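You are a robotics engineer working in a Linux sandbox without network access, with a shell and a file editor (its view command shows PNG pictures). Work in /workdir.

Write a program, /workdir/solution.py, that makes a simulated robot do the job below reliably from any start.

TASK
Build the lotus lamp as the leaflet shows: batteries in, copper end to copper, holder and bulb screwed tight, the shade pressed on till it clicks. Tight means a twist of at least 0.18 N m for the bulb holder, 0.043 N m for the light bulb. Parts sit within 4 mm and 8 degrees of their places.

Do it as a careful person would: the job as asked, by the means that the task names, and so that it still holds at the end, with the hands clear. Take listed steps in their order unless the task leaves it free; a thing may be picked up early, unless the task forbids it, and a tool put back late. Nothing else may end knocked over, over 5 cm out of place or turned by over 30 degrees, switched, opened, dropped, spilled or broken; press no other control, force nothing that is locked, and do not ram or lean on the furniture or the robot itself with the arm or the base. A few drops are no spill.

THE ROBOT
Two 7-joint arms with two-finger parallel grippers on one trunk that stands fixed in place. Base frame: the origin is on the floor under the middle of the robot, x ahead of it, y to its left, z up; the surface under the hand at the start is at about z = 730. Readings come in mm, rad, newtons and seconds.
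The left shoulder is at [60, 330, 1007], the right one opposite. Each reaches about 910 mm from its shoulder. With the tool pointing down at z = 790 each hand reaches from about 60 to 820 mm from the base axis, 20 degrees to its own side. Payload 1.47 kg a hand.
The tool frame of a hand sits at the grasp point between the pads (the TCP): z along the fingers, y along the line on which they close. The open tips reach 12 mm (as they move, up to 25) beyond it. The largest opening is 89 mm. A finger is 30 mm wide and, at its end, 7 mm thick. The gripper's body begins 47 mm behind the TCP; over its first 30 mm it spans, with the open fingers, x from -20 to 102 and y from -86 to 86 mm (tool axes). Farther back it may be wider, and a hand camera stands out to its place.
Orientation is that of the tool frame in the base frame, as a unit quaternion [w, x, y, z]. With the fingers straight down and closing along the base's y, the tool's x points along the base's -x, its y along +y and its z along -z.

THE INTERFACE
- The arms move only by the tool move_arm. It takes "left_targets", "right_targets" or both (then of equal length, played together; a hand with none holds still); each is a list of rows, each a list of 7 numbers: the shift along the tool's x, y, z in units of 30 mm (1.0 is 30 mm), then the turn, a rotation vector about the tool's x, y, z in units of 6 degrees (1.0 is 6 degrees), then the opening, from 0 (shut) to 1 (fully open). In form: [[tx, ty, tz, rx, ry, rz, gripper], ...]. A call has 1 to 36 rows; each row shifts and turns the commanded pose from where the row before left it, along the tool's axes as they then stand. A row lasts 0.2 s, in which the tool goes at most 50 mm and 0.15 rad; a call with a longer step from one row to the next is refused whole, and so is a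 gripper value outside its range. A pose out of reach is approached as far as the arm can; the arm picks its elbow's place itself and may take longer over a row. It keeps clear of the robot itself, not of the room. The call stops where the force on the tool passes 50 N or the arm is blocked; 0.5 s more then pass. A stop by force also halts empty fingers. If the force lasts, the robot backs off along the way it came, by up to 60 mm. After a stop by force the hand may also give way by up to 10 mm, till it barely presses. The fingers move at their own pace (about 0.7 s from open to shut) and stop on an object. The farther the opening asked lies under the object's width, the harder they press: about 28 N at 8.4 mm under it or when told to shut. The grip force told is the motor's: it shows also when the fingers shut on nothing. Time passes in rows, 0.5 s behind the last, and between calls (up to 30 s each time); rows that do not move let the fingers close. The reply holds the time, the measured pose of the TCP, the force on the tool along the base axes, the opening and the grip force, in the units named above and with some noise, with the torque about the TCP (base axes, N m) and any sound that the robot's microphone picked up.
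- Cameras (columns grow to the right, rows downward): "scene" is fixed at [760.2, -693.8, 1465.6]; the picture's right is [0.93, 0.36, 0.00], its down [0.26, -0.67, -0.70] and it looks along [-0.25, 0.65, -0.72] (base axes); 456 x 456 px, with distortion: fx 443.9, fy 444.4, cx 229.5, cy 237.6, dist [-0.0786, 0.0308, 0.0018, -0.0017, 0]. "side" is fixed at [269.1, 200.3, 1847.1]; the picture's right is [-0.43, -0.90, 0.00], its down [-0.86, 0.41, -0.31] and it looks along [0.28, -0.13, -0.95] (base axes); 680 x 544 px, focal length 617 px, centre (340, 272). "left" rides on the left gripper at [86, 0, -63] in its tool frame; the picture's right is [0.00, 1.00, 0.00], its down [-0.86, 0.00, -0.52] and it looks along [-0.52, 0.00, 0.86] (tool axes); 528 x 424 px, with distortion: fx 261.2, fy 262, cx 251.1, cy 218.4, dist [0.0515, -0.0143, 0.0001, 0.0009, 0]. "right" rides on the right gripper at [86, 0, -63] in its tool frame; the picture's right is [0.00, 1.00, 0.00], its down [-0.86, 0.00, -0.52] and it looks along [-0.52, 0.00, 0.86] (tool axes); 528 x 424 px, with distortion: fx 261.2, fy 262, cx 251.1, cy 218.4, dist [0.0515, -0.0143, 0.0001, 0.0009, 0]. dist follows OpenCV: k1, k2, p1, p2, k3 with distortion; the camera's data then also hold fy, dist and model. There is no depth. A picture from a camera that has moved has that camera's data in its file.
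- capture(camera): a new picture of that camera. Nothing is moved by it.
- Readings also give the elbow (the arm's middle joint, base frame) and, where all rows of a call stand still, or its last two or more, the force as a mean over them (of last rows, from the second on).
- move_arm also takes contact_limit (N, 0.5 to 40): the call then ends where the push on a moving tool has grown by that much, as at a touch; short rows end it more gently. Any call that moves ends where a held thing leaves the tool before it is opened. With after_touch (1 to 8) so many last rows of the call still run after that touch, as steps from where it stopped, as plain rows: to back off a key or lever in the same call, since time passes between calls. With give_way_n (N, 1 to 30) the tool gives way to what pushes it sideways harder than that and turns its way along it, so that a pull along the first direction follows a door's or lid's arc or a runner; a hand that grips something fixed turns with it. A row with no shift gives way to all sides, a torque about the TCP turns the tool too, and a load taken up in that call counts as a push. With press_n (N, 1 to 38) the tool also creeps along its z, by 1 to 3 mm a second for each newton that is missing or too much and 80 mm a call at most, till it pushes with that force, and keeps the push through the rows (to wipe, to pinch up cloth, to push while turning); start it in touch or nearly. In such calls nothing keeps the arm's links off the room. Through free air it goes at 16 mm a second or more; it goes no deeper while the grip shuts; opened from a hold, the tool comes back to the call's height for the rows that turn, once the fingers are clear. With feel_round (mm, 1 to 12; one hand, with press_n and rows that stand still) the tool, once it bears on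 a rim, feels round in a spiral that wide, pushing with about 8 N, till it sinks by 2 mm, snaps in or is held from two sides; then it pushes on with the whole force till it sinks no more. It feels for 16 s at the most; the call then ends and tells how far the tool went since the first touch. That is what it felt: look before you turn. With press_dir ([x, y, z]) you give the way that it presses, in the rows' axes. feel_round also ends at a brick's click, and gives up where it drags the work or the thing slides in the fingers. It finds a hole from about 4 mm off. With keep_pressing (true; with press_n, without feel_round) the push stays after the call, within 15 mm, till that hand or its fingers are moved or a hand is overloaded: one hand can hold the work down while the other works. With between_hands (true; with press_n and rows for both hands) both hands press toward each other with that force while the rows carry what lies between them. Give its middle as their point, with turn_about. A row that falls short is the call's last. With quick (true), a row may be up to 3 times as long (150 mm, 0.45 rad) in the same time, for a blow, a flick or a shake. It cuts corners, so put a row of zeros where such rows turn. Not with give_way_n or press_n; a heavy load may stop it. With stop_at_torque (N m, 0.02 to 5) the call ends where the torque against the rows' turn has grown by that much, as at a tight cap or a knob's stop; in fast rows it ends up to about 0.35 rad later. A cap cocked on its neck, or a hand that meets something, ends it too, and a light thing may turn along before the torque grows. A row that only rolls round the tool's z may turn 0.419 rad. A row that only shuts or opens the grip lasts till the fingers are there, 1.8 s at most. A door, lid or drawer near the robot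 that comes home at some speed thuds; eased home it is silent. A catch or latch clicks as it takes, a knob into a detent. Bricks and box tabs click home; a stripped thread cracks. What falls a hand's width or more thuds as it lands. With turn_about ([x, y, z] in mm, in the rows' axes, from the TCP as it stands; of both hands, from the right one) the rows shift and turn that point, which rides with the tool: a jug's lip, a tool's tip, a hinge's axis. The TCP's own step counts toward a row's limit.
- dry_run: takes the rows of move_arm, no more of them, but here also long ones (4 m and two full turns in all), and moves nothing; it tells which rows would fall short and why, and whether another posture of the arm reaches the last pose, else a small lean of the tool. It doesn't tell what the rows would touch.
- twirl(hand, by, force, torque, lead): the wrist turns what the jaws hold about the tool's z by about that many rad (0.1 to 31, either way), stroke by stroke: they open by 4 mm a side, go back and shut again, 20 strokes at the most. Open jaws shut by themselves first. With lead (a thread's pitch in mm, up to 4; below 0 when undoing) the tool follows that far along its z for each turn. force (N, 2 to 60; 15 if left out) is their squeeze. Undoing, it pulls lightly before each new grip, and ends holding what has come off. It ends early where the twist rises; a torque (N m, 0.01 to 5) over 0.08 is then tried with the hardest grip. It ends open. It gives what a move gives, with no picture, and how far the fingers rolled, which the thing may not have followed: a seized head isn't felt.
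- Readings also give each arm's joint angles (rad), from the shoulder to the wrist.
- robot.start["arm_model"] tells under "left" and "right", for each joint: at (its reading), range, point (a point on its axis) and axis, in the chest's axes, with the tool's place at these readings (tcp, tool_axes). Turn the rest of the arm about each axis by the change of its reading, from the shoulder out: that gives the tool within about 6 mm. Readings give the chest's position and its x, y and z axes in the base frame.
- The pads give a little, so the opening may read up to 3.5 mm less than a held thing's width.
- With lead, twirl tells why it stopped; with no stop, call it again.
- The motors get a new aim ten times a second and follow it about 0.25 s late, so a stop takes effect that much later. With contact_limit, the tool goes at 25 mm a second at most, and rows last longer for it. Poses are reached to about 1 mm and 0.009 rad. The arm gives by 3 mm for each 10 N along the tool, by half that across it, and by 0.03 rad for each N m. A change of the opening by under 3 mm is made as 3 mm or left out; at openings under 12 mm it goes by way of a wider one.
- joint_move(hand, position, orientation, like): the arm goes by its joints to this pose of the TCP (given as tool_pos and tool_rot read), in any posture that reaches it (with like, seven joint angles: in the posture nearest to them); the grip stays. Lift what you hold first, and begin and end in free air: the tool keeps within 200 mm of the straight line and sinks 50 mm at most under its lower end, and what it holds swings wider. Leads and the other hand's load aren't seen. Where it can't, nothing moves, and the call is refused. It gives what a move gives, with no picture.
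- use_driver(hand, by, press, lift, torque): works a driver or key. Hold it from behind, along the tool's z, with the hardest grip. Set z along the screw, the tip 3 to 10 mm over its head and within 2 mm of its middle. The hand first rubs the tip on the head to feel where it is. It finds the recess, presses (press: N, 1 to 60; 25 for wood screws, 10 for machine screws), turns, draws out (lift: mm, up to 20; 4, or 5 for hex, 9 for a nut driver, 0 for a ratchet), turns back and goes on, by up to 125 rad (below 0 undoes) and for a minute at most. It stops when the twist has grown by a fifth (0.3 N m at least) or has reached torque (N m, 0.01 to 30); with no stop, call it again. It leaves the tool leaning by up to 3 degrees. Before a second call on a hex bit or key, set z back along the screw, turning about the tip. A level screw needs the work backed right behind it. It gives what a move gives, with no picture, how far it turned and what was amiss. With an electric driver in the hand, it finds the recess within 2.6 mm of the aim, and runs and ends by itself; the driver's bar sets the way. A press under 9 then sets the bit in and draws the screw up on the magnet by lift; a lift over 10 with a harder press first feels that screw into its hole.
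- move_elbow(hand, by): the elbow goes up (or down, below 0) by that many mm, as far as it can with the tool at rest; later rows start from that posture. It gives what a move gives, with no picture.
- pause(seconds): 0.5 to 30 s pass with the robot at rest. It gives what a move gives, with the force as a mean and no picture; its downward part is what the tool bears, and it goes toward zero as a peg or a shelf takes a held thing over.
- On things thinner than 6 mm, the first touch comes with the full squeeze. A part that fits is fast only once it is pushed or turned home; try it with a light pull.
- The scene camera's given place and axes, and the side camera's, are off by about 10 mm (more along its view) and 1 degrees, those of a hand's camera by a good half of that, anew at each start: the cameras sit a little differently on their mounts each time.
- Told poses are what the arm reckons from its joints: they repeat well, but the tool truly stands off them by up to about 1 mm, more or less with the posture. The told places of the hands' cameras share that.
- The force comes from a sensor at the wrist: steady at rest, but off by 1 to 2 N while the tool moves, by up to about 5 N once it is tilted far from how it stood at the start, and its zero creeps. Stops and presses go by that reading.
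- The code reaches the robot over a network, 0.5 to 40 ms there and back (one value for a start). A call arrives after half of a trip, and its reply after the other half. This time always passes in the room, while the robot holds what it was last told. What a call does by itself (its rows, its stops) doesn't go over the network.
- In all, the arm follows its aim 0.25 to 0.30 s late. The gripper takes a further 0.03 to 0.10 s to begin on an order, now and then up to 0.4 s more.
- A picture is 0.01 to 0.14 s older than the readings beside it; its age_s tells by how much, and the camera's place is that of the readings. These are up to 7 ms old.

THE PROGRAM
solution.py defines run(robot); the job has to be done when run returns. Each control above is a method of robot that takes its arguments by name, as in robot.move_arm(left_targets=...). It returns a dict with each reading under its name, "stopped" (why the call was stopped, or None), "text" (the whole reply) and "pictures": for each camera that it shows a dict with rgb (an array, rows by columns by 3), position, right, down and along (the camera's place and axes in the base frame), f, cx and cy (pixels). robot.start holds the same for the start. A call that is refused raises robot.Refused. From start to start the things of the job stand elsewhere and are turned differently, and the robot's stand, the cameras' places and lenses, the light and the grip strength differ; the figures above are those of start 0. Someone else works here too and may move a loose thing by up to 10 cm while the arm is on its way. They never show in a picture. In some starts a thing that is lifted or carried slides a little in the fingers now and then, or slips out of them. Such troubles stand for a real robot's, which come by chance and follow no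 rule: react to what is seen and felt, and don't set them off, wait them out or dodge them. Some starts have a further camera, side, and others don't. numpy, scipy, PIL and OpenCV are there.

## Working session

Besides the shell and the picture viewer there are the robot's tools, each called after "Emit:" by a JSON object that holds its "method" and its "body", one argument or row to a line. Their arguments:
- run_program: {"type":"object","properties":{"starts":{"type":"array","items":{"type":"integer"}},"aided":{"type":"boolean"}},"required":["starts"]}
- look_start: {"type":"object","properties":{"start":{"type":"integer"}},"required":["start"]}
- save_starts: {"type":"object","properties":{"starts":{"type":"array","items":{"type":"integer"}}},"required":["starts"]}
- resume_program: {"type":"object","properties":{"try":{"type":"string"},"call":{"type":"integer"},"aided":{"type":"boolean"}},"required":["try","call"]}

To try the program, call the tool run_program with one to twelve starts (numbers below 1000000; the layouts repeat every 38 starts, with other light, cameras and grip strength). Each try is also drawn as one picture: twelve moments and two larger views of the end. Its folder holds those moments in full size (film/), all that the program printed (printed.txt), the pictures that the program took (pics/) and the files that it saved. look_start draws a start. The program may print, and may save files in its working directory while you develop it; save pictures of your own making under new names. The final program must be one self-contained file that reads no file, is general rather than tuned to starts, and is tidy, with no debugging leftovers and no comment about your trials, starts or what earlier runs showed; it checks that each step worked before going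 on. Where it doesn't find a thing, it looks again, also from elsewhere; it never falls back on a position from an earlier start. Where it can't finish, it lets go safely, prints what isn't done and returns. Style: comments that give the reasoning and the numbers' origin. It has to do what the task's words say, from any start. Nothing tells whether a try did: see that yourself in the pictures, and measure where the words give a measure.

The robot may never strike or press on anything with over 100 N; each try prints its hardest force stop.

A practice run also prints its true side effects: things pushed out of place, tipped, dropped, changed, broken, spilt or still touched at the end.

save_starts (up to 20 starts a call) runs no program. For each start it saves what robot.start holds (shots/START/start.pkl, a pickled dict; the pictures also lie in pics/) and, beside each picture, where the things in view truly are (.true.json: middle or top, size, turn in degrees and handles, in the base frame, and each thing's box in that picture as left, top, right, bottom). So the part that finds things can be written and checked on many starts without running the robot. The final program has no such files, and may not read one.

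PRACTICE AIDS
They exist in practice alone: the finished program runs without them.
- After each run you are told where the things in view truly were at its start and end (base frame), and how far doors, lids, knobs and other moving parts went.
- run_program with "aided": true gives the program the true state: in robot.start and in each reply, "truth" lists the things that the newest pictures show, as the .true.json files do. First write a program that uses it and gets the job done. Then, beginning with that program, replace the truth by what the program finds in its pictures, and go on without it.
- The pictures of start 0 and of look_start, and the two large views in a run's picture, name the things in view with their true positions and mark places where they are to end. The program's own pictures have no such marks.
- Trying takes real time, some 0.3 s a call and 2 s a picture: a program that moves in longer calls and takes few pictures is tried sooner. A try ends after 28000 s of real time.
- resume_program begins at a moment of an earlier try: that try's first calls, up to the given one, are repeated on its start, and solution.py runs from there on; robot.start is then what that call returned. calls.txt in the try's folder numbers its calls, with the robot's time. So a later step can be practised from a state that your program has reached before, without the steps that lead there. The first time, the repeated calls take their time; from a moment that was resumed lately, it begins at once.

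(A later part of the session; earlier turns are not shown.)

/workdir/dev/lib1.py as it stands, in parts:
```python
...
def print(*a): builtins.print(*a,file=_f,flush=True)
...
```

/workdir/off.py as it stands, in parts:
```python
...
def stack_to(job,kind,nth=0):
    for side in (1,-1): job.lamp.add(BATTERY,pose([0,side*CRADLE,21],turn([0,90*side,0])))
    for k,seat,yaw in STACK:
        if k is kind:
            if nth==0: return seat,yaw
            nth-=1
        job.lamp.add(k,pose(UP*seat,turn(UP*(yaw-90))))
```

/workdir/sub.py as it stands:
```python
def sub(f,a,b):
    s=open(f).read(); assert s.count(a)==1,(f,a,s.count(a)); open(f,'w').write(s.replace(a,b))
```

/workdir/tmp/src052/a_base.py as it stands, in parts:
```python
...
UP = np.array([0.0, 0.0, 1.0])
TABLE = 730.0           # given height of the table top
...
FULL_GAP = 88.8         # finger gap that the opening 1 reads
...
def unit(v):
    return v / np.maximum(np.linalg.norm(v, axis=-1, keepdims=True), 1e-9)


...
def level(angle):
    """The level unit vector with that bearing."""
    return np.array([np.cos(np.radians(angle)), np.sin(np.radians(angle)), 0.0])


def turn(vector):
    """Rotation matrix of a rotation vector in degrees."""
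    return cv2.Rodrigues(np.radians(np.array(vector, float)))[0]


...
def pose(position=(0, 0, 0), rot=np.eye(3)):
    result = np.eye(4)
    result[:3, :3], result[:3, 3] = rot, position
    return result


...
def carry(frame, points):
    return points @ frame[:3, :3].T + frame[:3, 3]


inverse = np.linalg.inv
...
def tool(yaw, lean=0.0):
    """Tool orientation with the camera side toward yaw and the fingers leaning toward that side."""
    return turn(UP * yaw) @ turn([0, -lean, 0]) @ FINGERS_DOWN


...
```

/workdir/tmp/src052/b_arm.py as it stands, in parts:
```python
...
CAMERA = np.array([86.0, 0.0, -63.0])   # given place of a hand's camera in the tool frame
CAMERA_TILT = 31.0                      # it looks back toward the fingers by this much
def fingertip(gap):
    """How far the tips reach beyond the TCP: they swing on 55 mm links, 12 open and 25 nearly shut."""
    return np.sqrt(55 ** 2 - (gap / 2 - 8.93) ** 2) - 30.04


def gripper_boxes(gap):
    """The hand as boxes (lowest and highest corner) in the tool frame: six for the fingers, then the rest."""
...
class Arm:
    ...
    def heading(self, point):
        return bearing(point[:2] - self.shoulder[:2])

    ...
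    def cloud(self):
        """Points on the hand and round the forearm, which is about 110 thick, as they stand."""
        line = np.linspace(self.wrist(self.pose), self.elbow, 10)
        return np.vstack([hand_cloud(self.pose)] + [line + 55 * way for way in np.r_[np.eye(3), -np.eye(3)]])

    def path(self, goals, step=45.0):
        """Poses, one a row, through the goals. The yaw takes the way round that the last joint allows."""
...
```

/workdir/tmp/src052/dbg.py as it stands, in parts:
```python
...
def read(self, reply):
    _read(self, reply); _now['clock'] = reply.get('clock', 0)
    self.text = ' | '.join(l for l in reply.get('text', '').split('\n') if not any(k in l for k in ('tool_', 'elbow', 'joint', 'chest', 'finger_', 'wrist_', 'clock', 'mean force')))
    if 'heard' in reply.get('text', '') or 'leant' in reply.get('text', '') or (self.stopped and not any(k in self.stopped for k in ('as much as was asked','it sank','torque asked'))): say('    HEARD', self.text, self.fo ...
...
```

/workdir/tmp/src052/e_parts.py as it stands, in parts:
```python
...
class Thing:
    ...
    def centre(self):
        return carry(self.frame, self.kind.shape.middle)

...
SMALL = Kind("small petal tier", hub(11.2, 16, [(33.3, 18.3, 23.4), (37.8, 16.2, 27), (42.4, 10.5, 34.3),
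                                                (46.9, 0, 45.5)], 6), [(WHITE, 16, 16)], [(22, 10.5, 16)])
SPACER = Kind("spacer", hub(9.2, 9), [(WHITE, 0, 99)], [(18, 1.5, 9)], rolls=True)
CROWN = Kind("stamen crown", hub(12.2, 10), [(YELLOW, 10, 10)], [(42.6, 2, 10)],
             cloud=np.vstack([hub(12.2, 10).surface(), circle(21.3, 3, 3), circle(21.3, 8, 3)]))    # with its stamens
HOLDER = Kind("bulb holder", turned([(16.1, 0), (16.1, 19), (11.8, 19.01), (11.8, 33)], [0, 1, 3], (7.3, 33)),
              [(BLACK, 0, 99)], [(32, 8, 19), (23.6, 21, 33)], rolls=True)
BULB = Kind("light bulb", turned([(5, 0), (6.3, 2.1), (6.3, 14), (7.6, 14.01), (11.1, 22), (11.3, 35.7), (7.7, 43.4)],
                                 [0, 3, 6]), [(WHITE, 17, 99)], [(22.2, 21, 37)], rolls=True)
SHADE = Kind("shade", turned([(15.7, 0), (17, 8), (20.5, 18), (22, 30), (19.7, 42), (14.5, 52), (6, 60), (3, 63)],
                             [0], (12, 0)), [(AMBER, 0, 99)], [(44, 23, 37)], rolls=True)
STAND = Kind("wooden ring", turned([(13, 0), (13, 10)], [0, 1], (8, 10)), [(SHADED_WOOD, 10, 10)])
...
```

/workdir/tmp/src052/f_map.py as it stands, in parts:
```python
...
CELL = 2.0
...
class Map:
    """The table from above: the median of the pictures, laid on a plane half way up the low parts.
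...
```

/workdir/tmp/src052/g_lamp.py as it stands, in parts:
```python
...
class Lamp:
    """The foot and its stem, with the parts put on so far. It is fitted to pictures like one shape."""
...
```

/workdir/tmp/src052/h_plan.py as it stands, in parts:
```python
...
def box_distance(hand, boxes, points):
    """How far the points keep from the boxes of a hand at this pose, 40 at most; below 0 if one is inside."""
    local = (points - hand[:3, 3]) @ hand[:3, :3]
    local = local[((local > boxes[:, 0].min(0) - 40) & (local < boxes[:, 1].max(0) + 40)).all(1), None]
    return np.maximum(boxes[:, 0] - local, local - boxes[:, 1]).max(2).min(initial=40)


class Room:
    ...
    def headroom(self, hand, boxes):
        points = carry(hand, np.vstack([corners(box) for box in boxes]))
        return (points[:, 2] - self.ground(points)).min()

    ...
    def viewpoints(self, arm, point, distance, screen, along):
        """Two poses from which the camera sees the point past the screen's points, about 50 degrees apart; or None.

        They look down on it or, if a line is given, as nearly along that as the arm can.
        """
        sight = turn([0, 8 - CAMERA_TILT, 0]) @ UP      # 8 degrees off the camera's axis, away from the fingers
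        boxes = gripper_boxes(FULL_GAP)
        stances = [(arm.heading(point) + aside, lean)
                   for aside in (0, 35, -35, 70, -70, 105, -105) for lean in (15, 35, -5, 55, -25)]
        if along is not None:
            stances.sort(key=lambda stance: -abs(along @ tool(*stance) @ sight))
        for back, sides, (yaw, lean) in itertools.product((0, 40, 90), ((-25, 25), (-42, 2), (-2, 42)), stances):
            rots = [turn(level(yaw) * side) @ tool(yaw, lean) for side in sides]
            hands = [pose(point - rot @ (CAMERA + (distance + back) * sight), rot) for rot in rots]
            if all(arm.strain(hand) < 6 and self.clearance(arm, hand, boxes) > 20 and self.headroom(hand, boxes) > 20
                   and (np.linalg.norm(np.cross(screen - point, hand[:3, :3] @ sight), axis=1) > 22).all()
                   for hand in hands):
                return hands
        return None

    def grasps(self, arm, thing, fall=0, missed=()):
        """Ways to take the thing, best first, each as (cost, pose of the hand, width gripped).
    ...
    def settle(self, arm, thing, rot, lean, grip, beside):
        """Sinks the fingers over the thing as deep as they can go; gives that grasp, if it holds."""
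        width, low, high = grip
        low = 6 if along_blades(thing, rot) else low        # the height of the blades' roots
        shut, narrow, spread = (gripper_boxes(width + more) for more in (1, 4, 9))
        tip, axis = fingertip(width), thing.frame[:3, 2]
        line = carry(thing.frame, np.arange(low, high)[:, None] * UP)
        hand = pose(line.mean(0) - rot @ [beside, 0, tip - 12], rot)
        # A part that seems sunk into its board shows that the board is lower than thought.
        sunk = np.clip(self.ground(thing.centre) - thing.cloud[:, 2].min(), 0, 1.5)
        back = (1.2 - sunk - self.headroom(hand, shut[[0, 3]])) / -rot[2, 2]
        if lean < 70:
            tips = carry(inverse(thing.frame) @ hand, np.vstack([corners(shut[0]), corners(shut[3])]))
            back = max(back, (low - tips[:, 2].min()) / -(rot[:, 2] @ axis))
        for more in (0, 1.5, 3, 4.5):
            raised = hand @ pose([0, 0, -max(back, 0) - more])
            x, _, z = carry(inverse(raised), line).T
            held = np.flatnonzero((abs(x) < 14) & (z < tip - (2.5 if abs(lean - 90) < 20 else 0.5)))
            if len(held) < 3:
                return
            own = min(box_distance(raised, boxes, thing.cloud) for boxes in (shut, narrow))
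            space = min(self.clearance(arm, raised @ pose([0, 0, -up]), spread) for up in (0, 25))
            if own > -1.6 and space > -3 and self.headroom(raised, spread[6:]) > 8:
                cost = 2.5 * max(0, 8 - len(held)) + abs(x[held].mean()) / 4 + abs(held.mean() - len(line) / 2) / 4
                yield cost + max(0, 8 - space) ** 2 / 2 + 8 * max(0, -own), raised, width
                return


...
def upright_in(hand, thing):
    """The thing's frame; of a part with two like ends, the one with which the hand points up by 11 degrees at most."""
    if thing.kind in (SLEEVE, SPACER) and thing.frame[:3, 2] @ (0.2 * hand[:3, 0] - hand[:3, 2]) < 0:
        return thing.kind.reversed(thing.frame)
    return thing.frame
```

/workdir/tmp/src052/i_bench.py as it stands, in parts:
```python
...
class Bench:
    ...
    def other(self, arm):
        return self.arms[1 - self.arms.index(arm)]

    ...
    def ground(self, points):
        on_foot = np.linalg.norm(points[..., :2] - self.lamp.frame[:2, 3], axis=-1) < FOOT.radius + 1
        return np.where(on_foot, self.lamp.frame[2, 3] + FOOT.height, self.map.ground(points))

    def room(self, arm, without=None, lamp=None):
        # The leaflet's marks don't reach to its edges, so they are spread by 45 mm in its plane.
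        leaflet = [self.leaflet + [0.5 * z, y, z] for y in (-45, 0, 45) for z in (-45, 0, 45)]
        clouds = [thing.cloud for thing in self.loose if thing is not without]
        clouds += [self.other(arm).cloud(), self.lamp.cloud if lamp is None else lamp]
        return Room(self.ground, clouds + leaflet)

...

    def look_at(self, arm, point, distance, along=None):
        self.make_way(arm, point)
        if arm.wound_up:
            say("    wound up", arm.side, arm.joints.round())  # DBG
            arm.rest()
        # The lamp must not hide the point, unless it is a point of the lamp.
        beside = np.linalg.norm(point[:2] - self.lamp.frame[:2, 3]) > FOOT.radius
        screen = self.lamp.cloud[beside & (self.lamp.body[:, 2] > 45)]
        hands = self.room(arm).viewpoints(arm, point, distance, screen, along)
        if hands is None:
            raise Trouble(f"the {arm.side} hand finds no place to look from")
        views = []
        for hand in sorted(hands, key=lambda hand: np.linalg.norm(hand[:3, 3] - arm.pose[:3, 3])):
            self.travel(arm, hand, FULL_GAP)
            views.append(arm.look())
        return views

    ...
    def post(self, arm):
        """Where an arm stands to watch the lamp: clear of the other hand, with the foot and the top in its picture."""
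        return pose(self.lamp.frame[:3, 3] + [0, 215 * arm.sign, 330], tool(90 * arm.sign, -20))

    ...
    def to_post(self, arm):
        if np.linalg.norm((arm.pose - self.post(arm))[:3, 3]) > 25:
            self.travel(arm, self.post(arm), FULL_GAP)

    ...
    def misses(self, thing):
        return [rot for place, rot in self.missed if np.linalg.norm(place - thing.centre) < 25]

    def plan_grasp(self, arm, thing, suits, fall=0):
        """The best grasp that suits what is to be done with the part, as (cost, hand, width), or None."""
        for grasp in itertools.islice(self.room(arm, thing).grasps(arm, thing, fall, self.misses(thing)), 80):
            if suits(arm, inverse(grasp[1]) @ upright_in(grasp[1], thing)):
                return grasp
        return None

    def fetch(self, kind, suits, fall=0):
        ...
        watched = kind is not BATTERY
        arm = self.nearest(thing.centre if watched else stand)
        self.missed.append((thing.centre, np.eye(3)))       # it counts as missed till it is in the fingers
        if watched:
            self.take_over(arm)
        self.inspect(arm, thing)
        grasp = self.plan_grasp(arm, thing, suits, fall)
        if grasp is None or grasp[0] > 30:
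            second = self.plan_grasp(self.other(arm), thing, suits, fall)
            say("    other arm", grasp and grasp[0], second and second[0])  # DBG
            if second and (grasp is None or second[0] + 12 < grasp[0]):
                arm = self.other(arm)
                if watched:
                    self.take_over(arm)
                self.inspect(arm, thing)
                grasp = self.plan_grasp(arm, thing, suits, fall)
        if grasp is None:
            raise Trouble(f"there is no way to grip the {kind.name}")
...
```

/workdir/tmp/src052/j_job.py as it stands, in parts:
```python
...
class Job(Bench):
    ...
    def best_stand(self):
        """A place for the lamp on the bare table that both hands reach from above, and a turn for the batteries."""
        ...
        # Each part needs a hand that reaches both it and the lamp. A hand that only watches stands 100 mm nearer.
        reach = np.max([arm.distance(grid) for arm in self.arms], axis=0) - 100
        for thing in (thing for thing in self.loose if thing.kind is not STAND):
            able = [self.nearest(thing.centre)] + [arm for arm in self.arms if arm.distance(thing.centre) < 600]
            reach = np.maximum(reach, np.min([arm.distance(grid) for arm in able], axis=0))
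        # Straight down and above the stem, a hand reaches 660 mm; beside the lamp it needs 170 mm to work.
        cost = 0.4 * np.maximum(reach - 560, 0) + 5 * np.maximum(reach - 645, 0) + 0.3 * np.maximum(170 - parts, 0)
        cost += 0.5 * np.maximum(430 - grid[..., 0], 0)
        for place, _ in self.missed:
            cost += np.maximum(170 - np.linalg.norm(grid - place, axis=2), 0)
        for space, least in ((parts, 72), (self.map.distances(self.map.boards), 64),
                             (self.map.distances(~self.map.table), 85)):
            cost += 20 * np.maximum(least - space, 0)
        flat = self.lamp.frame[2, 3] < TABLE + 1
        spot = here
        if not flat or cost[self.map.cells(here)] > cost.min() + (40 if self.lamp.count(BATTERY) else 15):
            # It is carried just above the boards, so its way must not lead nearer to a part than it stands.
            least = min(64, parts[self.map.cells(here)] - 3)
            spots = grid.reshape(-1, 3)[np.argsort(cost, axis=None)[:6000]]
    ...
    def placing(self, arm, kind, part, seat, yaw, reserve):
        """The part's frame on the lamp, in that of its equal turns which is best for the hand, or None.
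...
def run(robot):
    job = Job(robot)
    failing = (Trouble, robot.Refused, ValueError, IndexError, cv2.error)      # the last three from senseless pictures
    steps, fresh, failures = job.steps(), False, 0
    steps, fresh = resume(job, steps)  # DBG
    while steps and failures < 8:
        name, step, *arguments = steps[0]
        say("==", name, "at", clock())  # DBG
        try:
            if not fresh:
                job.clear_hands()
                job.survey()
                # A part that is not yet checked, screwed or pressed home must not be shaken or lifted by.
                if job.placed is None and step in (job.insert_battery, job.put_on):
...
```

```bash
cd /workdir && grep -l "held thing left" runs/*/printed.txt | wc -l; grep "held thing left" runs/*/printed.txt | cut -c1-120; echo; grep -h "held thing left" runs/*/log.txt | grep HEARD | sed 's/.*measured one//' | cut -c1-100; ls runs | wc -l; echo; cat runs/04[4-9]*/printed.txt runs/05*/printed.txt | sed 's/ (stopped.*//' | sed -E 's/^At [^:]*: //' | sort | uniq -c | sort -rn
```

```text
23
runs/025_start0/printed.txt:<run_path>.Trouble: the right hand was stopped (stopped in row 11 (right hand): the held thi
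runs/033_start0/printed.txt:At pressing the shade home: the right hand did not arrive (stopped in row 4 (right hand): th
runs/034_start104/printed.txt:At the stamen crown at 206 mm: the left hand did not arrive (stopped in row 5 (left hand):
runs/035_start124/printed.txt:At the shade at 236 mm: the right hand did not arrive (stopped in row 24 (right hand): the
runs/035_start125/printed.txt:At the stem sleeve at 110 mm: the right hand did not arrive (stopped in row 11 (right hand
runs/035_start137/printed.txt:At the first battery: the left hand did not arrive (stopped in row 9 (left hand): the held
runs/035_start137/printed.txt:At the stem sleeve at 110 mm: the right hand did not arrive (stopped in row 6 (right hand)
runs/035_start151/printed.txt:At the spacer at 181 mm: the left hand did not arrive (stopped in row 3 (left hand): the h
runs/035_start151/printed.txt:At the light bulb at 236 mm: the right hand did not arrive (stopped in row 3 (right hand):
runs/036_start116/printed.txt:At the foot cover at 14 mm: the right hand did not arrive (stopped in row 3 (right hand): 
runs/036_start162/printed.txt:At the spacer at 181 mm: the left hand did not arrive (stopped in row 10 (left hand): the 
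runs/038_start191/printed.txt:At the first battery: the left hand did not arrive (stopped in row 7 (left hand): the held
runs/038_start191/printed.txt:At the small petal tier at 190 mm: the left hand did not arrive (stopped in row 4 (left ha
runs/038_start195/printed.txt:At the small petal tier at 190 mm: the left hand did not arrive (stopped in row 22 (left h
runs/038_start203/printed.txt:At the first battery: the left hand did not arrive (stopped in row 11 (left hand): the hel
runs/038_start210/printed.txt:At the spacer at 181 mm: the left hand did not arrive (stopped in row 3 (left hand): the h
runs/038_start214/printed.txt:At the foot cover at 14 mm: the right hand did not arrive (stopped in row 3 (right hand): 
runs/038_start216/printed.txt:At the foot cover at 14 mm: the right hand did not arrive (stopped in row 3 (right hand): 
runs/038_start216/printed.txt:At the foot cover at 14 mm: the right hand did not arrive (stopped in row 3 (right hand): 
runs/040_start201/printed.txt:At the stem sleeve at 82 mm: the right hand did not arrive (stopped in row 9 (right hand):
runs/040_start201/printed.txt:At the shade at 236 mm: the right hand did not arrive (stopped in row 30 (right hand): the
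runs/040_start223/printed.txt:At the foot cover at 14 mm: the right hand did not arrive (stopped in row 1 (right hand): 
runs/044_start230/printed.txt:At the spacer at 156 mm: the left hand did not arrive (stopped in row 16 (left hand): the 
runs/044_start234/printed.txt:At the stem sleeve at 82 mm: the right hand did not arrive (stopped in row 31 (right hand)
runs/044_start234/printed.txt:At the stamen crown at 206 mm: the left hand did not arrive (stopped in row 4 (left hand):
runs/044_start239/printed.txt:At the stem sleeve at 54 mm: the right hand did not arrive (stopped in row 11 (right hand)
runs/044_start239/printed.txt:At the stem sleeve at 54 mm: the right hand did not arrive (stopped in row 3 (right hand):
runs/050_start234/printed.txt:At the first battery: the left hand did not arrive (stopped in row 17 (left hand): the hel
runs/050_start239/printed.txt:At the stem sleeve at 54 mm: the right hand did not arrive (stopped in row 18 (right hand)
runs/052_start257/printed.txt:At the spacer at 181 mm: the left hand did not arrive (stopped in row 6 (left hand): the h
runs/052_start257/printed.txt:At the shade at 236 mm: the right hand did not arrive (stopped in row 3 (right hand): the 


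 [0.5 1.3 0.3] [ 484.2  105.3 1050.6]
 [-0.8 -2.  -1.1] [ 542.2 -103.9  974.3]
 [ 0.5 -0.5 -0.2] [ 587.2 -130.7  963.2]
 [-0.1  0.3  0.3] [ 483.4  142.  1051.5]
 [-0.1  0.7  0.7] [ 494.5   19.8 1050.9]
 [-0.1 -0.2  0. ] [531.2 160.6 983. ]
 [0.3 0.  0.1] [ 547.2 -103.6  921.4]
 [0.  0.  0.5] [ 532.6   29.6 1051.1]
 [-0.5 -1.  -0.7] [462.9 289.8 832.6]
 [ 0.8 -0.1 -0.2] [ 499.2 -494.5  785.2]
 [0.  0.1 0.6] [ 496.9  -27.1 1051. ]
 [-1.2  0.   0.5] [ 443.6   72.7 1053.1]
 [-0.2  0.2  0.2] [ 578.  -249.5  862.5]
 [-0.3  0.1  0.3] [ 460.4   38.3 1051.6]
 [ 0.1  0.1 -0.3] [ 426.8  104.4 1051.3]
 [-0.1 -0.7  0.2] [ 483.    66.8 1051.4]
 [ 0.5  0.1 -0.5] [ 432.1   90.9 1050.7]
 [-0.4 -0.3 -0.4] [475.2 447.9 832.6]
 [-0.8 -0.4  0.4] [ 485.8  116.8 1051.2]
 [ 0.5  1.  -0.3] [ 496.4  133.6 1051.9]
 [ 0.5 -0.3 -0.8] [ 434.8   88.  1052.1]
 [-0.1  0.   0.1] [538.  143.6 976.7]
 [0.1 0.1 0.3] [523.6 459.1 888.9]
 [0.3 0.5 0.3] [ 479.   131.1 1051.5]
 [0.1 0.4 0. ] [569.7 297.8 928. ]
 [0.9 1.  0.2] [ 534.7   75.2 1051.5]
 [ 0.3 -0.2 -0.3] [535.1  94.8 987.2]
 [ 0.2 -0.8  0.3] [ 485.2   95.8 1052.4]
 [ 0.2  0.2 -0.2] [395.7 298.5 832.3]
 [-0.1  0.6 -0.6] [ 773.  -254.1  859.5]
 [-0.3  0.4 -0.1] [ 733.2 -417.4  861.1]
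 [-0.3  0.1 -0.1] [ 744.2 -413.8  816.3]
 [-0.3  0.1 -0.4] [ 494.5    9.7 1052.1]
 [ 0.3 -0.7  0.6] [ 581.9 -270.7  838. ]
 [-0.2  0.3 -3. ] [ 506.9 -150.   833.8]
 [ 0.7 -0.5 -0.4] [ 552.4   61.8 1051.2]
 [ 0.3 -0.3 -0.5] [ 532.    27.8 1053.5]
 [-0.9 -0.2  1.7] [ 474.8   45.2 1051.5]
 [-0.5  0.3  0.6] [ 431.6   89.4 1052.3]
 [ 0.7 -0.2  0.1] [ 631.9 -411.8  820.9]
 [-0.2  1.7  0.5] [ 486.9   41.2 1052.4]
 [-0.9  2.   0.6] [ 532.1   42.6 1053.7]
 [-0.5 -0.8  0.5] [ 497.8  -19.  1050.8]
 [-0.2  0.  -0.8] [508.4 111.2 989.4]
 [ 0.6  0.6 -0.3] [ 519.1  110.4 1051.3]
 [ 0.4 -0.2 -0.1] [ 651.6 -193.3  836.5]
 [ 1.  -0.1  0.4] [ 482.7   64.3 1051.3]
 [-1.1  0.   0.5] [ 429.7  106.5 1051.1]
 [ 0.7 -0.9  0. ] [ 432.7   89.4 1051.2]
141

     34 The lamp is built.
     13 there is no way to grip the light bulb.
     11 the right hand was stopped
      7 the shade is not where it was seen.
      7 the right hand does not get to its rest (no way).
      6 the spacer is not where it was seen.
      6 the right hand did not arrive
      4 the left hand did not arrive
      3 the fingers met something beside the spacer.
      2 the left hand does not get to its rest.
      2 the left hand cannot get there.
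      2 the leaf pair has moved.
      2 the large petal tier has moved.
      2 the lamp has been moved.
      2 stops so far: 1
      2 left_tool_rot: [0.122, 0.696, 0.697, -0.125]
      2 left_finger_gap: 88.8
      2 left_finger_force: 0.1
      2 [ 435.   37. 1090.] [-94.   1. 133.  97.  -0.  83. -54.] [ 101.  301. 1300.]
      1 there is no way to grip the bulb holder.
      1 the stem sleeve is not to be seen on the lamp.
      1 the stem sleeve has moved.
      1 the spacer has moved.
      1 the right hand does not get to its rest
      1 the right forearm leant on something, up to 57 N
      1 the right forearm leant on something, up to 39 N
      1 the fingers met something beside the stem sleeve.
      1 the fingers met something beside the bulb holder.
      1 the fingers did not close on the stem sleeve.
      1 the fingers did not close on the spacer.
      1 the fingers did not close on the leaf pair.
      1 the battery does not lie right in its cradle.
      1 stopped in row 6 (right hand): the force on the tool changed by as much as was asked; the commanded pose now lies on the row's line, as far along as the tool got
      1 stopped in row 3 (right hand): the arm was blocked (forearm on something outside); the commanded pose is now the measured one
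      1 stopped in row 2 (right hand): the arm was blocked; the commanded pose is now the measured one
      1 right_wrist_torque: [0.04, -0.02, 0.01]
      1 right_wrist_torque: [0.0, 0.05, 0.24]
      1 right_wrist_torque: [-0.07, 0.03, -0.04]
      1 right_wrist_force: [3.2, -0.3, -0.5]
      1 right_wrist_force: [0.1, -0.1, -0.5]
      1 right_wrist_force: [-0.8, -1.7, -0.2]
      1 right_tool_rot: [0.016, 0.961, -0.022, 0.274]
      1 right_tool_rot: [-0.582, 0.382, 0.595, 0.402]
      1 right_tool_rot: [-0.403, 0.442, 0.227, 0.769]
      1 right_tool_pos: [843.9, -188.4, 759.9]
      1 right_tool_pos: [470.5, 45.0, 937.6]
      1 right_tool_pos: [447.7, 57.5, 814.9]
      1 right_mean force: [3.36, 0.42, 0.84]
      1 right_joint angles: [0.068, 1.159, 0.209, 1.054, -0.681, 0.466, 0.688]
      1 right_joint angles: [-0.763, 1.806, 1.271, 1.934, -0.124, 0.749, -1.881]
      1 right_joint angles: [-0.265, 1.614, 0.935, 2.086, -1.145, -1.403, -0.813]
      1 right_finger_gap: 26.8
      1 right_finger_gap: 17.2
      1 right_finger_gap: 16.8
      1 right_finger_force: 28.1
      1 right_finger_force: 27.5
      1 right_finger_force: 0.0
      1 right_elbow: [351.8, -365.9, 963.0]
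      1 right_elbow: [348.0, -299.1, 1077.1]
      1 right_elbow: [298.0, -488.0, 924.0]
      1 right joints allow a turn about the tool's z of: [5.76, -1.396]
      1 right joints allow a turn about the tool's z of: [4.014, -2.269]
      1 right joints allow a turn about the tool's z of: [3.142, -3.84]
      1 low 1045.2810182312326
      1 left_wrist_torque: [0.11, -0.11, 0.03]
      1 left_wrist_torque: [0.06, -0.14, 0.05]
      1 left_wrist_torque: [0.0, -0.02, 0.0]
      1 left_wrist_force: [-1.0, -0.4, 0.2]
      1 left_wrist_force: [-0.8, -0.7, 0.5]
      1 left_wrist_force: [-0.2, -0.1, -0.2]
      1 left_tool_rot: [0.122, 0.696, 0.697, -0.124]
      1 left_tool_pos: [484.2, 278.0, 1058.7]
      1 left_tool_pos: [484.0, 278.1, 1058.7]
      1 left_tool_pos: [438.3, 291.7, 1059.7]
      1 left_mean force: [-0.86, -0.48, 0.17]
      1 left_joint angles: [0.459, -0.379, -0.475, 2.145, 0.187, 1.339, 1.543]
      1 left_joint angles: [-0.38, -0.187, 0.288, 1.997, 0.408, 1.381, 1.382]
      1 left_joint angles: [-0.38, -0.187, 0.286, 1.997, 0.408, 1.381, 1.382]
      1 left_finger_gap: 88.3
      1 left_finger_force: 0.0
      1 left_elbow: [61.1, 314.0, 1304.0]
      1 left_elbow: [60.9, 314.1, 1304.1]
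      1 left_elbow: [13.0, 380.2, 1297.0]
      1 hardest press of base, trunk or arm so far: 57 N
      1 hardest press of base, trunk or arm so far: 33 N
      1 full 1000.9720121547244 clipped 908.7619515244536 no J4 1018.4271994858152
      1 clock: 521.1
      1 clock: 501.3
      1 clock: 315.8
      1 chest position: [0.1, 0.1, 1007.0]
      1 chest position: [0.0, 0.0, 1007.0]
      1 chest position: [-0.2, 0.1, 1007.1]
      1 chest axes: [[1.0, 0.0, 0.0], [0.0, 1.0, 0.0], [0.0, 0.0, 1.0]]
      1 chest axes: [[1.0, 0.0, 0.0002], [0.0, 1.0, 0.0], [-0.0002, 0.0, 1.0]]
      1 chest axes: [[1.0, 0.0, 0.0001], [0.0, 1.0, 0.0001], [-0.0001, -0.0001, 1.0]]
      1 [[ -0.28   0.82   0.5  470.5 ]
      1 [[ -0.03   0.92  -0.39 447.7 ]
      1 [[   0.85   -0.05    0.53  843.9 ]
      1 Not done: the stem sleeve at 110 mm, the calyx at 126 mm, the large petal tier at 140 mm, the spacer at 156 mm, the medium petal tier at 165 mm, the spacer at 181 mm, the small petal tier at 190 mm, the stamen crown at 206 mm, the bulb holder at 216 mm, tightening the bulb holder, the light bulb at 236 mm, tightening the light bulb, the shade at 236 mm, pressing the shade home.
      1 Not done: the shade at 236 mm, pressing the shade home.
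      1 Not done: the light bulb at 236 mm, tightening the light bulb, the shade at 236 mm, pressing the shade home.
      1  [ -0.42  -0.57   0.7   45.  ]
      1  [ -0.01   0.39   0.92  57.5 ]
      1  [  1.     0.03   0.   814.9 ]
      1  [  0.86  -0.01   0.51 937.6 ]
      1  [  0.     0.     0.     1.  ]] [-15.18  92.48  53.57 119.52 -65.6  -80.39 -46.58] [ 351.8 -365.9  963. ]
      1  [  0.     0.     0.     1.  ]] [ -43.72  103.48   72.82  110.81   -7.1    42.91 -107.77] [ 298. -488.  924.]
      1  [  -0.03   -1.     -0.04 -188.4 ]
      1  [   0.53    0.02   -0.85  759.9 ]
      1  [   0.      0.      0.      1.  ]] [  3.9   66.41  11.97  60.39 -39.02  26.7   39.42] [ 348.  -299.1 1077.1]
      1   got [-91.  -0. 129.  97.   1.  84. -10.] []
      1   got [-90.  -0. 128.  97.   0.  84.   0.] []
      1   got [-90.  -0. 127.  97.  -0.  84.   0.] []
      1   got [-90.  -0. 127.  97.   0.  84.  -0.] []
      1   got [-90.   0. 128.  97.  -0.  84.   0.] []
      1   got [-89.   0. 127.  97.  -1.  84.   1.] []
      1   got [-48. -10.  87.  98.  -0.  84.  -9.] []
      1   got [-22. -26.  -0. 122.   0.  84.   0.] []
      1   ask [-49. -10.  88.  97.   0.  84.  -9.] [ 423.   28. 1087.]
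      1   ask [-49.   1.  88.  97.   0.  84.  -9.] [ 432.   39. 1085.]
      1   ask [-46.  -0.  84.  97.   0.  84.   0.] [ 434.   41. 1085.]
      1   ask [-45.  -0.  83.  97.   0.  84.   0.] [ 435.   41. 1086.]
      1   ask [-45.  -0.  82.  97.   0.  84.   0.] [ 436.   41. 1088.]
      1   ask [-45.  -0.  82.  97.   0.  84.   0.] [ 435.   39. 1089.]
      1   ask [-45.   0.  83.  97.   0.  84.   0.] [ 434.   41. 1086.]
      1   ask [-22. -26.   0. 122.   0.  84.   0.] [ 378.  459. 1088.]
```

```bash
cd /workdir && cat src/d_fit.py
```

```text
# ---------------------------------------------------------------- shapes and their fit to pictures

def spaced(line, step):
    """Points about a step apart along a broken line, and the line's direction at each."""
    points, ways = [], []
    for a, b in zip(line[:-1], line[1:]):
        count = max(1, round(np.linalg.norm(b - a) / step))
        points.append(a + (np.arange(count)[:, None] + 0.5) / count * (b - a))
        ways.append(np.tile(unit(b - a), (count, 1)))
    return np.vstack(points), np.vstack(ways)


def circle(radius, height, step):
    angles = np.linspace(0, 2 * np.pi, int(np.clip(2 * np.pi * radius / step, 12, 90)) + 1)
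    return np.c_[radius * np.cos(angles), radius * np.sin(angles), np.full(len(angles), height)]


def box_edges(low, high):
    """Rows of point and the normals of the two faces that meet there, along the edges of a box."""
    box, rows = np.array([low, high], float), []
    for axis, i, j in itertools.product(range(3), (0, 1), (0, 1)):
        first, second = (axis + 1) % 3, (axis + 2) % 3
        ends = box.copy()
        ends[:, first], ends[:, second] = box[i, first], box[j, second]
        rows += [[point, (2 * i - 1) * np.eye(3)[first], (2 * j - 1) * np.eye(3)[second]]
                 for point in spaced(ends, 2.5)[0]]
    return np.array(rows)


class Shape:
    """A body turned about z from a profile of (radius, height), with what stands out from it.

    rings are its sharp round edges; petal is half the rim of one of its fold petals;
    blocks are boxes on it, each there four times, mirrored in x and y.
    """

    def __init__(self, profile, rings, petal=(), fold=1, blocks=()):
        self.profile, self.petal, self.fold = np.array(profile, float), np.array(petal, float), fold
        self.middle = np.array([0, 0, self.profile[[0, -1], 1].mean()])
        wall, ways = spaced(self.profile, 2.0)
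        slopes = np.arctan2(-ways[:, 0], ways[:, 1])
        # At a rounded outer corner the outline stays while the normal sweeps from one wall to the next.
        legs = np.diff(self.profile, axis=0)
        legs = np.arctan2(-legs[:, 0], legs[:, 1])
        for corner, before, after in zip(self.profile[1:], legs, legs[1:]):
            if tuple(corner) not in rings:
                sweep = np.arange(before, after, 0.08)[1:]
                wall, slopes = np.vstack([wall, np.tile(corner, (len(sweep), 1))]), np.r_[slopes, sweep]
        self.wall = np.c_[wall, np.cos(slopes), np.sin(slopes)]
        self.blocks = [np.sort(np.array(block) * [x, y, 1], axis=0)
                       for block in blocks for x in (1, -1) for y in (1, -1)]
        self.creases = np.vstack([np.zeros((0, 3, 3))] + [box_edges(*block) for block in self.blocks])
        lines = [self.petal * [1, side, 1] @ turn(UP * 360 * k / fold).T
                 for k in range(fold) for side in (1, -1) if len(petal)]
        lines += [circle(*ring, 2.0) for ring in rings]
        self.points, self.ways = (np.vstack(column) for column in zip(*(spaced(line, 3.0) for line in lines)))

    def surface(self):
        """Points about 3 mm apart all over the shape."""
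        skin = np.vstack([[0, self.profile[0, 1]], self.profile, [0, self.profile[-1, 1]]])
        points = [circle(radius, height, 3.0) for radius, height in np.vstack([spaced(skin, 3.0)[0], self.profile])]
        points += [self.creases[:, 0]]
        if len(self.petal):
            rim = spaced(np.vstack([[10, 5, 3], self.petal]), 3.0)[0]       # petals spring from low on the hub
            # Across its width a petal is cupped, by 0.27 of its half width.
            blade = np.array([(x, y * t, z - 0.27 * y * (1 - t * t))
                              for x, y, z in rim for t in np.linspace(-1, 1, int(y / 1.5) + 2)])
            points += [blade @ turn(UP * 360 * k / self.fold).T for k in range(self.fold)]
        return np.vstack(points)

    def edges(self, eye):
        """The edge points that an eye sees, and for each the direction across the edge."""
        radius, height, out, up = self.wall.T
        cosine = (radius * out - up * (eye[2] - height)) / np.maximum(out * np.hypot(*eye[:2]), 1e-6)
        grazed = abs(cosine) < 1
        angle = np.arctan2(eye[1], eye[0]) + np.r_[np.arccos(cosine[grazed]), -np.arccos(cosine[grazed])]
        radius, height, out, up = np.tile(self.wall[grazed], (2, 1)).T
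        facing = (self.creases[:, 1:] * (eye - self.creases[:, :1])).sum(2) > 0
        outline = self.creases[facing[:, 0] != facing[:, 1]]
        sharp = np.vstack([self.points, outline[:, 0]])
        ways = np.vstack([self.ways, np.cross(outline[:, 1], outline[:, 2])])
        points = np.vstack([np.c_[radius * np.cos(angle), radius * np.sin(angle), height], sharp])
        normals = np.vstack([np.c_[out * np.cos(angle), out * np.sin(angle), up], unit(np.cross(ways, sharp - eye))])
        sight = points[:, None] + unit(eye - points)[:, None] * np.array([[1, 2, 4, 7, 11, 16, 22, 30]]).T
        body = np.interp(sight[..., 2] + 0.02, self.profile[:, 1], self.profile[:, 0], 0, 0)
        seen = (np.hypot(sight[..., 0], sight[..., 1]) > body - 0.25).all(1)
        for low, high in self.blocks:
            seen &= ~((sight > low + 0.05) & (sight < high - 0.05)).all(2).any(1)
        return points[seen], normals[seen]


class Lines:
    """Straight edges, each given by its ends, which can be fitted like a shape."""

    def __init__(self, ends, step):
        self.points, self.ways = (np.vstack(column) for column in zip(*(spaced(pair, step) for pair in ends)))
        self.middle = self.points.mean(0)

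    def edges(self, eye):
        return self.points, unit(np.cross(self.ways, self.points - eye))


def find_edges(shape, frame, views, reach):
    """Looks up to reach mm across each edge of the shape for an edge in the pictures.

    Returns rows of point, normal, offset of the edge found, its weight (0 to 1) and the pixel size.
    """
    steps = np.linspace(-1, 1, 25)
    rows = [np.zeros((0, 9))]
    for view in views:
        points, normals = shape.edges(carry(inverse(frame), view.eye))
        points, normals = carry(frame, points), normals @ frame[:3, :3].T
        clear = view.shows(points)
        points, normals = points[clear], normals[clear]
        if not len(points):
            continue
        pixel = np.linalg.norm(points - view.eye, axis=1) / view.focal[0]
        span = np.maximum(reach, 1.5 * pixel)
        line = points[:, None] + normals[:, None] * (span[:, None] * steps)[..., None]
        half = (normals * 0.7 * pixel[:, None])[:, None]
        rise = np.linalg.norm(view.sample(view.tones, line + half) - view.sample(view.tones, line - half), axis=2)
        peak = np.zeros_like(rise)
        peak[:, 1:-1] = (rise[:, 1:-1] >= rise[:, :-2]) & (rise[:, 1:-1] > rise[:, 2:])
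        each, best = np.arange(len(rise)), np.clip(np.argmax(peak * np.sqrt(rise) * np.exp(-steps ** 2), 1), 1, 23)
        before, top, after = (rise[each, best + k] for k in (-1, 0, 1))
        between = np.clip(0.5 * (before - after) / np.minimum(before - 2 * top + after, -1e-6), -0.5, 0.5)
        # Grain makes steps of about 0.03 in the tones; from 0.18 on an edge is beyond doubt.
        weight = np.clip((top - 0.03) / 0.15, 0, 1) * peak[each, best]
        rows.append(np.c_[points, normals, (steps[best] + between / 12) * span, weight, pixel])
    return np.vstack(rows)


def agreement(shape, frame, views):
    """The share of the shape's edges, 0 to 1, that the pictures show within a pixel of their place."""
    rows = find_edges(shape, frame, views, 0)
    return (rows[:, 7] * np.exp(-0.5 * (rows[:, 6] / rows[:, 8]) ** 2)).sum() / max(len(rows), 30)


def fit(shape, guess, views, reach=4.0, slack=(20, 20, 20, 20, 20, 20), axes=np.eye(3)):
    """Moves the shape from the guess till its edges lie on those of the pictures.

    slack tells how far the guess may be wrong: mm along the axes, then degrees about them.
    """
    both = np.kron(np.eye(2), axes)
    stiffness = both @ np.diag(np.r_[slack[:3], np.radians(slack[3:])] ** -2.0) @ both.T
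    frame = guess
    for span in reach * np.array([1, 1, 0.7, 0.7, 0.5, 0.35, 0.25, 0.2]):
        rows = find_edges(shape, frame, views, span)
        centre = carry(frame, shape.middle)
        slopes = np.c_[rows[:, 3:6], np.cross(rows[:, :3] - centre, rows[:, 3:6])]
        offset, weight, pixel = rows[:, 6:].T
        strayed = np.r_[centre - carry(guess, shape.middle), np.radians(turn_vector(frame[:3, :3] @ guess[:3, :3].T))]
        change = np.zeros(6)
        for narrowing in (2, 3, 4, 5):
            misfit = (offset - slopes @ change) * narrowing / np.maximum(span, 2 * pixel)
            trust = weight / (1 + misfit ** 2) / (2 * pixel) ** 2
            change = np.linalg.solve(slopes.T @ (slopes * trust[:, None]) + stiffness,
                                     slopes.T @ (trust * offset) - stiffness @ strayed)
        frame = pose(centre + change[:3], turn(np.degrees(change[3:]))) @ shifted(frame, -centre)
    return frame


# ---------------------------------------------------------------- how a camera sits on its hand

# The outline of an open finger as the camera sees it, in the tool frame: its end, the pad's end and far side, its back.
FINGER = np.array([[(15, 47, 10.4), (15, 50.5, 10.4)], [(10, 44.5, 10.8), (-10, 44.5, 10.8)],
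                   [(-14.6, 44.5, 6), (-14.6, 44.5, -20)], [(15, 51.8, 8), (15, 51.8, -2)]])
FINGERS = Lines(np.concatenate([FINGER, FINGER * [1, -1, 1]]), 1.0)


def small_move(six):
    """The pose of a shift in mm and a rotation vector in degrees."""
    return pose(six[:3], turn(six[3:]))


def shared_marks(views):
    """Marks that show in two pictures: for each, the pictures' numbers and the rays in their cameras' axes."""
    sift, matcher = cv2.SIFT_create(contrastThreshold=0.015), cv2.BFMatcher()
    found = []
    for number, view in enumerate(views):
        marks, looks = sift.detectAndCompute(cv2.cvtColor(view.rgb, cv2.COLOR_RGB2GRAY), None)
        if len(marks) > 10:
            # OpenCV's SIFT reports its marks a quarter of a pixel too far right and down.
            found.append((number, view.rays(np.array([mark.pt for mark in marks]) - 0.25), looks))
    pairs = [((a[0], b[0]), (a[1][best.queryIdx], b[1][best.trainIdx]))
             for a, b in itertools.combinations(found, 2)
             for best, second in matcher.knnMatch(a[2], b[2], 2)
             if best.distance < 0.7 * second.distance
             and a[1][best.queryIdx] @ b[1][best.trainIdx] < 0.9999]    # the fingers never move in the picture
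    if len(pairs) < 60:
        raise Trouble("the pictures show too little to check the camera")
    return (np.array(column) for column in zip(*pairs))


def calibrate(views):
    """How the camera truly sits on the hand, and the places of the marks that it has seen twice.

    With the right mount the two rays to a mark meet. That tells its turn; the fingers tell its place.
    """
    numbers, rays = shared_marks(views)
    # The given errors of the mount, then those of the arm's pose for each picture.
    spread = np.vstack([[6, 6, 9, 0.6, 0.6, 0.6]] + [[0.6, 0.6, 0.6, 0.1, 0.1, 0.1]] * len(views))

    def lines(errors):
        mount, *strays = errors.reshape(-1, 6) * spread
        cameras = np.array([view.told @ small_move(mount + stray) for view, stray in zip(views, strays)])[numbers]
        return cameras[..., :3, 3], (cameras[..., :3, :3] @ rays[..., None])[..., 0]

    def misses(errors):
        eyes, ways = lines(errors)
        normals = np.cross(unit(eyes[:, 1] - eyes[:, 0])[:, None], ways)
        return views[0].focal[0] * (normals[:, 0] * ways[:, 1]).sum(1) / np.linalg.norm(normals, axis=(1, 2))

    def residuals(errors, pixels):
        off = misses(errors) / pixels
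        return np.r_[np.sign(off) * np.sqrt(np.log1p(off ** 2)), errors]      # false pairs count little

    errors = np.zeros(spread.size)
    for pixels in (5, 2, 0.8, 0.35):
        errors = least_squares(residuals, errors, args=(pixels,), max_nfev=25).x
    mounts = []
    for view in views:
        view.correct(errors[:6] * spread[0])
        view.clear[:] = 1
        seen = fit(FINGERS, view.hand, [view], 5.0, (5, 5, 5, 0.1, 0.1, 0.1), view.hand[:3, :3])
        mount = inverse(view.told) @ view.hand @ inverse(seen) @ pose(view.eye, view.axes)
        mounts.append(np.r_[mount[:3, 3], turn_vector(mount[:3, :3])])

    eyes, ways = lines(errors)
    across = np.cross(ways[:, 0], ways[:, 1])
    square = np.maximum((across ** 2).sum(1), 1e-9)
    depth = (np.cross(eyes[:, 1] - eyes[:, 0], ways[:, 1]) * across).sum(1) / square
    sure = (abs(misses(errors)) < 0.5) & (square > 0.02) & (depth > 0)
    say("  mounts sd", np.std(mounts, axis=0), "marks", errors[:6] * spread[0], sure.sum())  # DBG
    return np.median(mounts, axis=0), (eyes[:, 0] + ways[:, 0] * depth[:, None])[sure]
```

```bash
cd /workdir && cat > /tmp/e1.py <<'EOF'
import sys; sys.path.insert(0,'/workdir')
from sub import sub
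sub('src/h_plan.py','''        They look down on it or, if a line is given, as nearly along that as the arm can.
        """
        sight = turn([0, 8 - CAMERA_TILT, 0]) @ UP      # 8 degrees off the camera's axis, away from the fingers
        boxes = gripper_boxes(FULL_GAP)
        stances = [(arm.heading(point) + aside, lean)
                   for aside in (0, 35, -35, 70, -70, 105, -105) for lean in (15, 35, -5, 55, -25)]
        if along is not None:
            stances.sort(key=lambda stance: -abs(along @ tool(*stance) @ sight))
        for back, sides, (yaw, lean) in itertools.product((0, 40, 90), ((-25, 25), (-42, 2), (-2, 42)), stances):
            rots = [turn(level(yaw) * side) @ tool(yaw, lean) for side in sides]
            hands = [pose(point - rot @ (CAMERA + (distance + back) * sight), rot) for rot in rots]
            if all(''','''        They look as nearly along the given line as the arm can, if need be from a little farther off.
        """
        sight = turn([0, 8 - CAMERA_TILT, 0]) @ UP      # 8 degrees off the camera's axis, away from the fingers
        boxes, options = gripper_boxes(FULL_GAP), []
        for aside, lean, sides, back in itertools.product(range(-105, 106, 35), range(-25, 56, 20),
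                                                          ((-25, 25), (-42, 2), (-2, 42)), (0, 40, 90)):
            yaw = arm.heading(point) + aside
            rots = [turn(level(yaw) * side) @ tool(yaw, lean) for side in sides]
            slant = np.degrees(np.arccos(min(abs(along @ rot @ sight) for rot in rots)))
            hands = [pose(point - rot @ (CAMERA + (distance + back) * sight), rot) for rot in rots]
            options.append((slant + abs(aside) / 8 + back / 3, hands))
        for _, hands in sorted(options, key=lambda option: option[0]):
            if all(''')
sub('src/i_bench.py','def look_at(self, arm, point, distance, along=None):','def look_at(self, arm, point, distance, along=UP):')
sub('src/h_plan.py','''        sunk = np.clip(self.ground(thing.centre) - thing.cloud[:, 2].min(), 0, 1.5)
        back = (1.2 - sunk - self.headroom(hand, shut[[0, 3]])) / -rot[2, 2]
''','''        sunk = np.clip(self.ground(cloud).min() - cloud[:, 2].min(), 0, 1.5)
        # The fingers' ends keep above the ground on all their way in, also where that crosses a board's edge.
        ends = [(x, side * (width / 2 + out), tip) for x in np.linspace(-15.5, 15.5, 7)
                for side in (1, -1) for out in (0.5, 9)]
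        backs = np.arange(0, 30, 0.2)
        way = carry(hand, np.array(ends)) - backs[:, None, None] * rot[:, 2]
        back = backs[(way[..., 2] - self.ground(way)).min(1) < 1.3 - sunk].max(initial=0)
''')
sub('src/h_plan.py','tip, axis = fingertip(width), thing.frame[:3, 2]','tip, axis, cloud = fingertip(width), thing.frame[:3, 2], thing.cloud')
sub('src/h_plan.py','raised = hand @ pose([0, 0, -max(back, 0) - more])','raised = hand @ pose([0, 0, -back - more])')
sub('src/h_plan.py','box_distance(raised, boxes, thing.cloud) for boxes','box_distance(raised, boxes, cloud) for boxes')
sub('src/i_bench.py','''            second = self.plan_grasp(self.other(arm), thing, suits, fall)
''','''            self.to_post(arm)       # out of the other hand's way
            second = self.plan_grasp(self.other(arm), thing, suits, fall)
''')
sub('src/j_job.py','''        for place, _ in self.missed:
            cost += np.maximum(170 - np.linalg.norm(grid - place, axis=2), 0)
''','''        for thing in self.loose:        # the more often a part has been missed, the more the lamp gives way to it
            tries = len(self.misses(thing))
            cost += tries ** 2 * np.maximum(155 + 15 * tries - np.linalg.norm(grid - thing.centre, axis=2), 0)
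''')
sub('src/j_job.py','failures < 8','failures < 10')
EOF
python /tmp/e1.py && cat > t67.py <<'EOF'
exec(open('/workdir/off.py').read())
import time
def load(run,stand=None):
    D=pickle.load(open(f'/workdir/tmp/{run}.pkl','rb')); job=Job(R); K={k.name:k for k in globals().values() if isinstance(k,Kind)}
    job.lamp=Lamp(D['lamp'] if stand is None else stand); job.leaflet=D['leaflet']; job.loose=[Thing(K[n],f) for n,f in D['loose']]
    m=job.map=Map.__new__(Map)
    x, y = np.meshgrid(np.arange(180, 960, CELL), np.arange(-640, 820, CELL), indexing="ij"); m.grid = np.dstack([x, y, np.full(x.shape, TABLE + 15)])
    m.boards,m.table=D['boards'],D['table']
    for a in job.arms: a.pose=a.command=job.post(a); a.elbow=a.shoulder+[0,0,290]
    return job
if __name__=='__main__':
    job=load('052_start248'); seat,yaw=stack_to(job,SPACER,1)
    job.loose=[t for t in job.loose if t.kind in (SPACER,SMALL,CROWN,HOLDER,BULB,SHADE,STAND)]
    t=min((t for t in job.loose if t.kind is SPACER),key=lambda t:t.centre[1]); arm=job.arms[0]
    screen=job.lamp.cloud[job.lamp.body[:,2]>45]
    for along in (UP,t.frame[:3,2]):
        t0=time.time(); H=job.room(arm).viewpoints(arm,t.centre,170,screen,along); print(time.time()-t0,[(carry(h,CAMERA), abs(unit(carry(h,CAMERA)-t.centre)@t.frame[:3,2])) for h in H])
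    t0=time.time()
    for g in itertools.islice(job.room(arm,t).grasps(arm,t,0,[]),8):
        print(round(g[0],1),g[1][:3,3],g[1][:3,2],g[1][:3,1],job.placing(arm,SPACER,inverse(g[1])@upright_in(g[1],t),seat,yaw,True) is not None)
    print(time.time()-t0)
    for run in ('052_start251','052_start258'):
        job=load(run); seat,yaw=stack_to(job,BULB); t=[t for t in job.loose if t.kind is BULB][0]
        for k in range(5):
            print(run,k,job.lamp.frame[:3,3],job.best_stand()[:3,3]); job.missed.append((t.centre,np.eye(3)))
        for arm in job.arms:
            g=job.plan_grasp(arm,t,lambda arm,part: job.placing(arm,BULB,part,seat,yaw,True) is not None); print(arm.side,g and g[0])
EOF
python t67.py
```

```text
0.16854238510131836 [(array([462.52, 189.54, 927.84]), np.float64(0.5078308424489867)), (array([371.64,  39.08, 927.84]), np.float64(0.973024693579268))]
0.528648853302002 [(array([420.83, 120.52, 947.19]), np.float64(0.7931827014319471)), (array([345.13,  -4.8 , 893.9 ]), np.float64(0.9825565071964719))]
24.8 [394.33 133.67 760.18] [-0.17 -0.77 -0.62] [-0.98  0.16  0.07] True
25.1 [398.07 135.05 761.48] [-0.34 -0.73 -0.6 ] [-0.94  0.29  0.18] True
25.7 [391.46 133.01 759.49] [ 0.   -0.78 -0.62] [-1.    0.03 -0.03] True
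28.4 [397.14 130.36 764.2 ] [-0.32 -0.54 -0.78] [-0.94  0.29  0.18] True
31.4 [400.34 129.78 764.24] [-0.47 -0.48 -0.74] [-0.87  0.41  0.28] True
32.1 [402.63 135.85 762.37] [-0.5  -0.66 -0.56] [-0.87  0.41  0.28] True
32.2 [388.18 113.16 762.01] [ 0.04  0.14 -0.99] [-0.97  0.23 -0.01] True
33.0 [394.45 131.85 765.71] [-0.16 -0.58 -0.8 ] [-0.98  0.16  0.07] True
19.676359176635742Traceback (most recent call last):
  File "/workdir/t67.py", line 25, in <module>
    print(run,k,job.lamp.frame[:3,3],job.best_stand()[:3,3]); job.missed.append((t.centre,np.eye(3)))
                                     ~~~~~~~~~~~~~~^^
  File "<string>", line 1617, in best_stand
  File "<string>", line 904, in footprint
AttributeError: 'Map' object has no attribute 'free'
```

```bash
cd /workdir && sed -i "s/m.boards,m.table=D\['boards'\],D\['table'\]/m.boards,m.table=D['boards'],D['table']; m.free=m.table.copy()/" t67.py && python t67.py | tail -14
```

```text
052_start251 0 [483.91 145.61 730.  ] [483.91 145.61 730.  ]
052_start251 1 [483.91 145.61 730.  ] [483.91 145.61 730.  ]
052_start251 2 [483.91 145.61 730.  ] [508. 134. 730.]
052_start251 3 [483.91 145.61 730.  ] [618. 134. 730.]
052_start251 4 [483.91 145.61 730.  ] [632. 136. 730.]
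left None
right None
052_start258 0 [472.6   45.98 730.  ] [472.6   45.98 730.  ]
052_start258 1 [472.6   45.98 730.  ] [472.6   45.98 730.  ]
052_start258 2 [472.6   45.98 730.  ] [444.  24. 730.]
052_start258 3 [472.6   45.98 730.  ] [438.  54. 730.]
052_start258 4 [472.6   45.98 730.  ] [430.  -2. 730.]
left None
right 22.200259268829036
```

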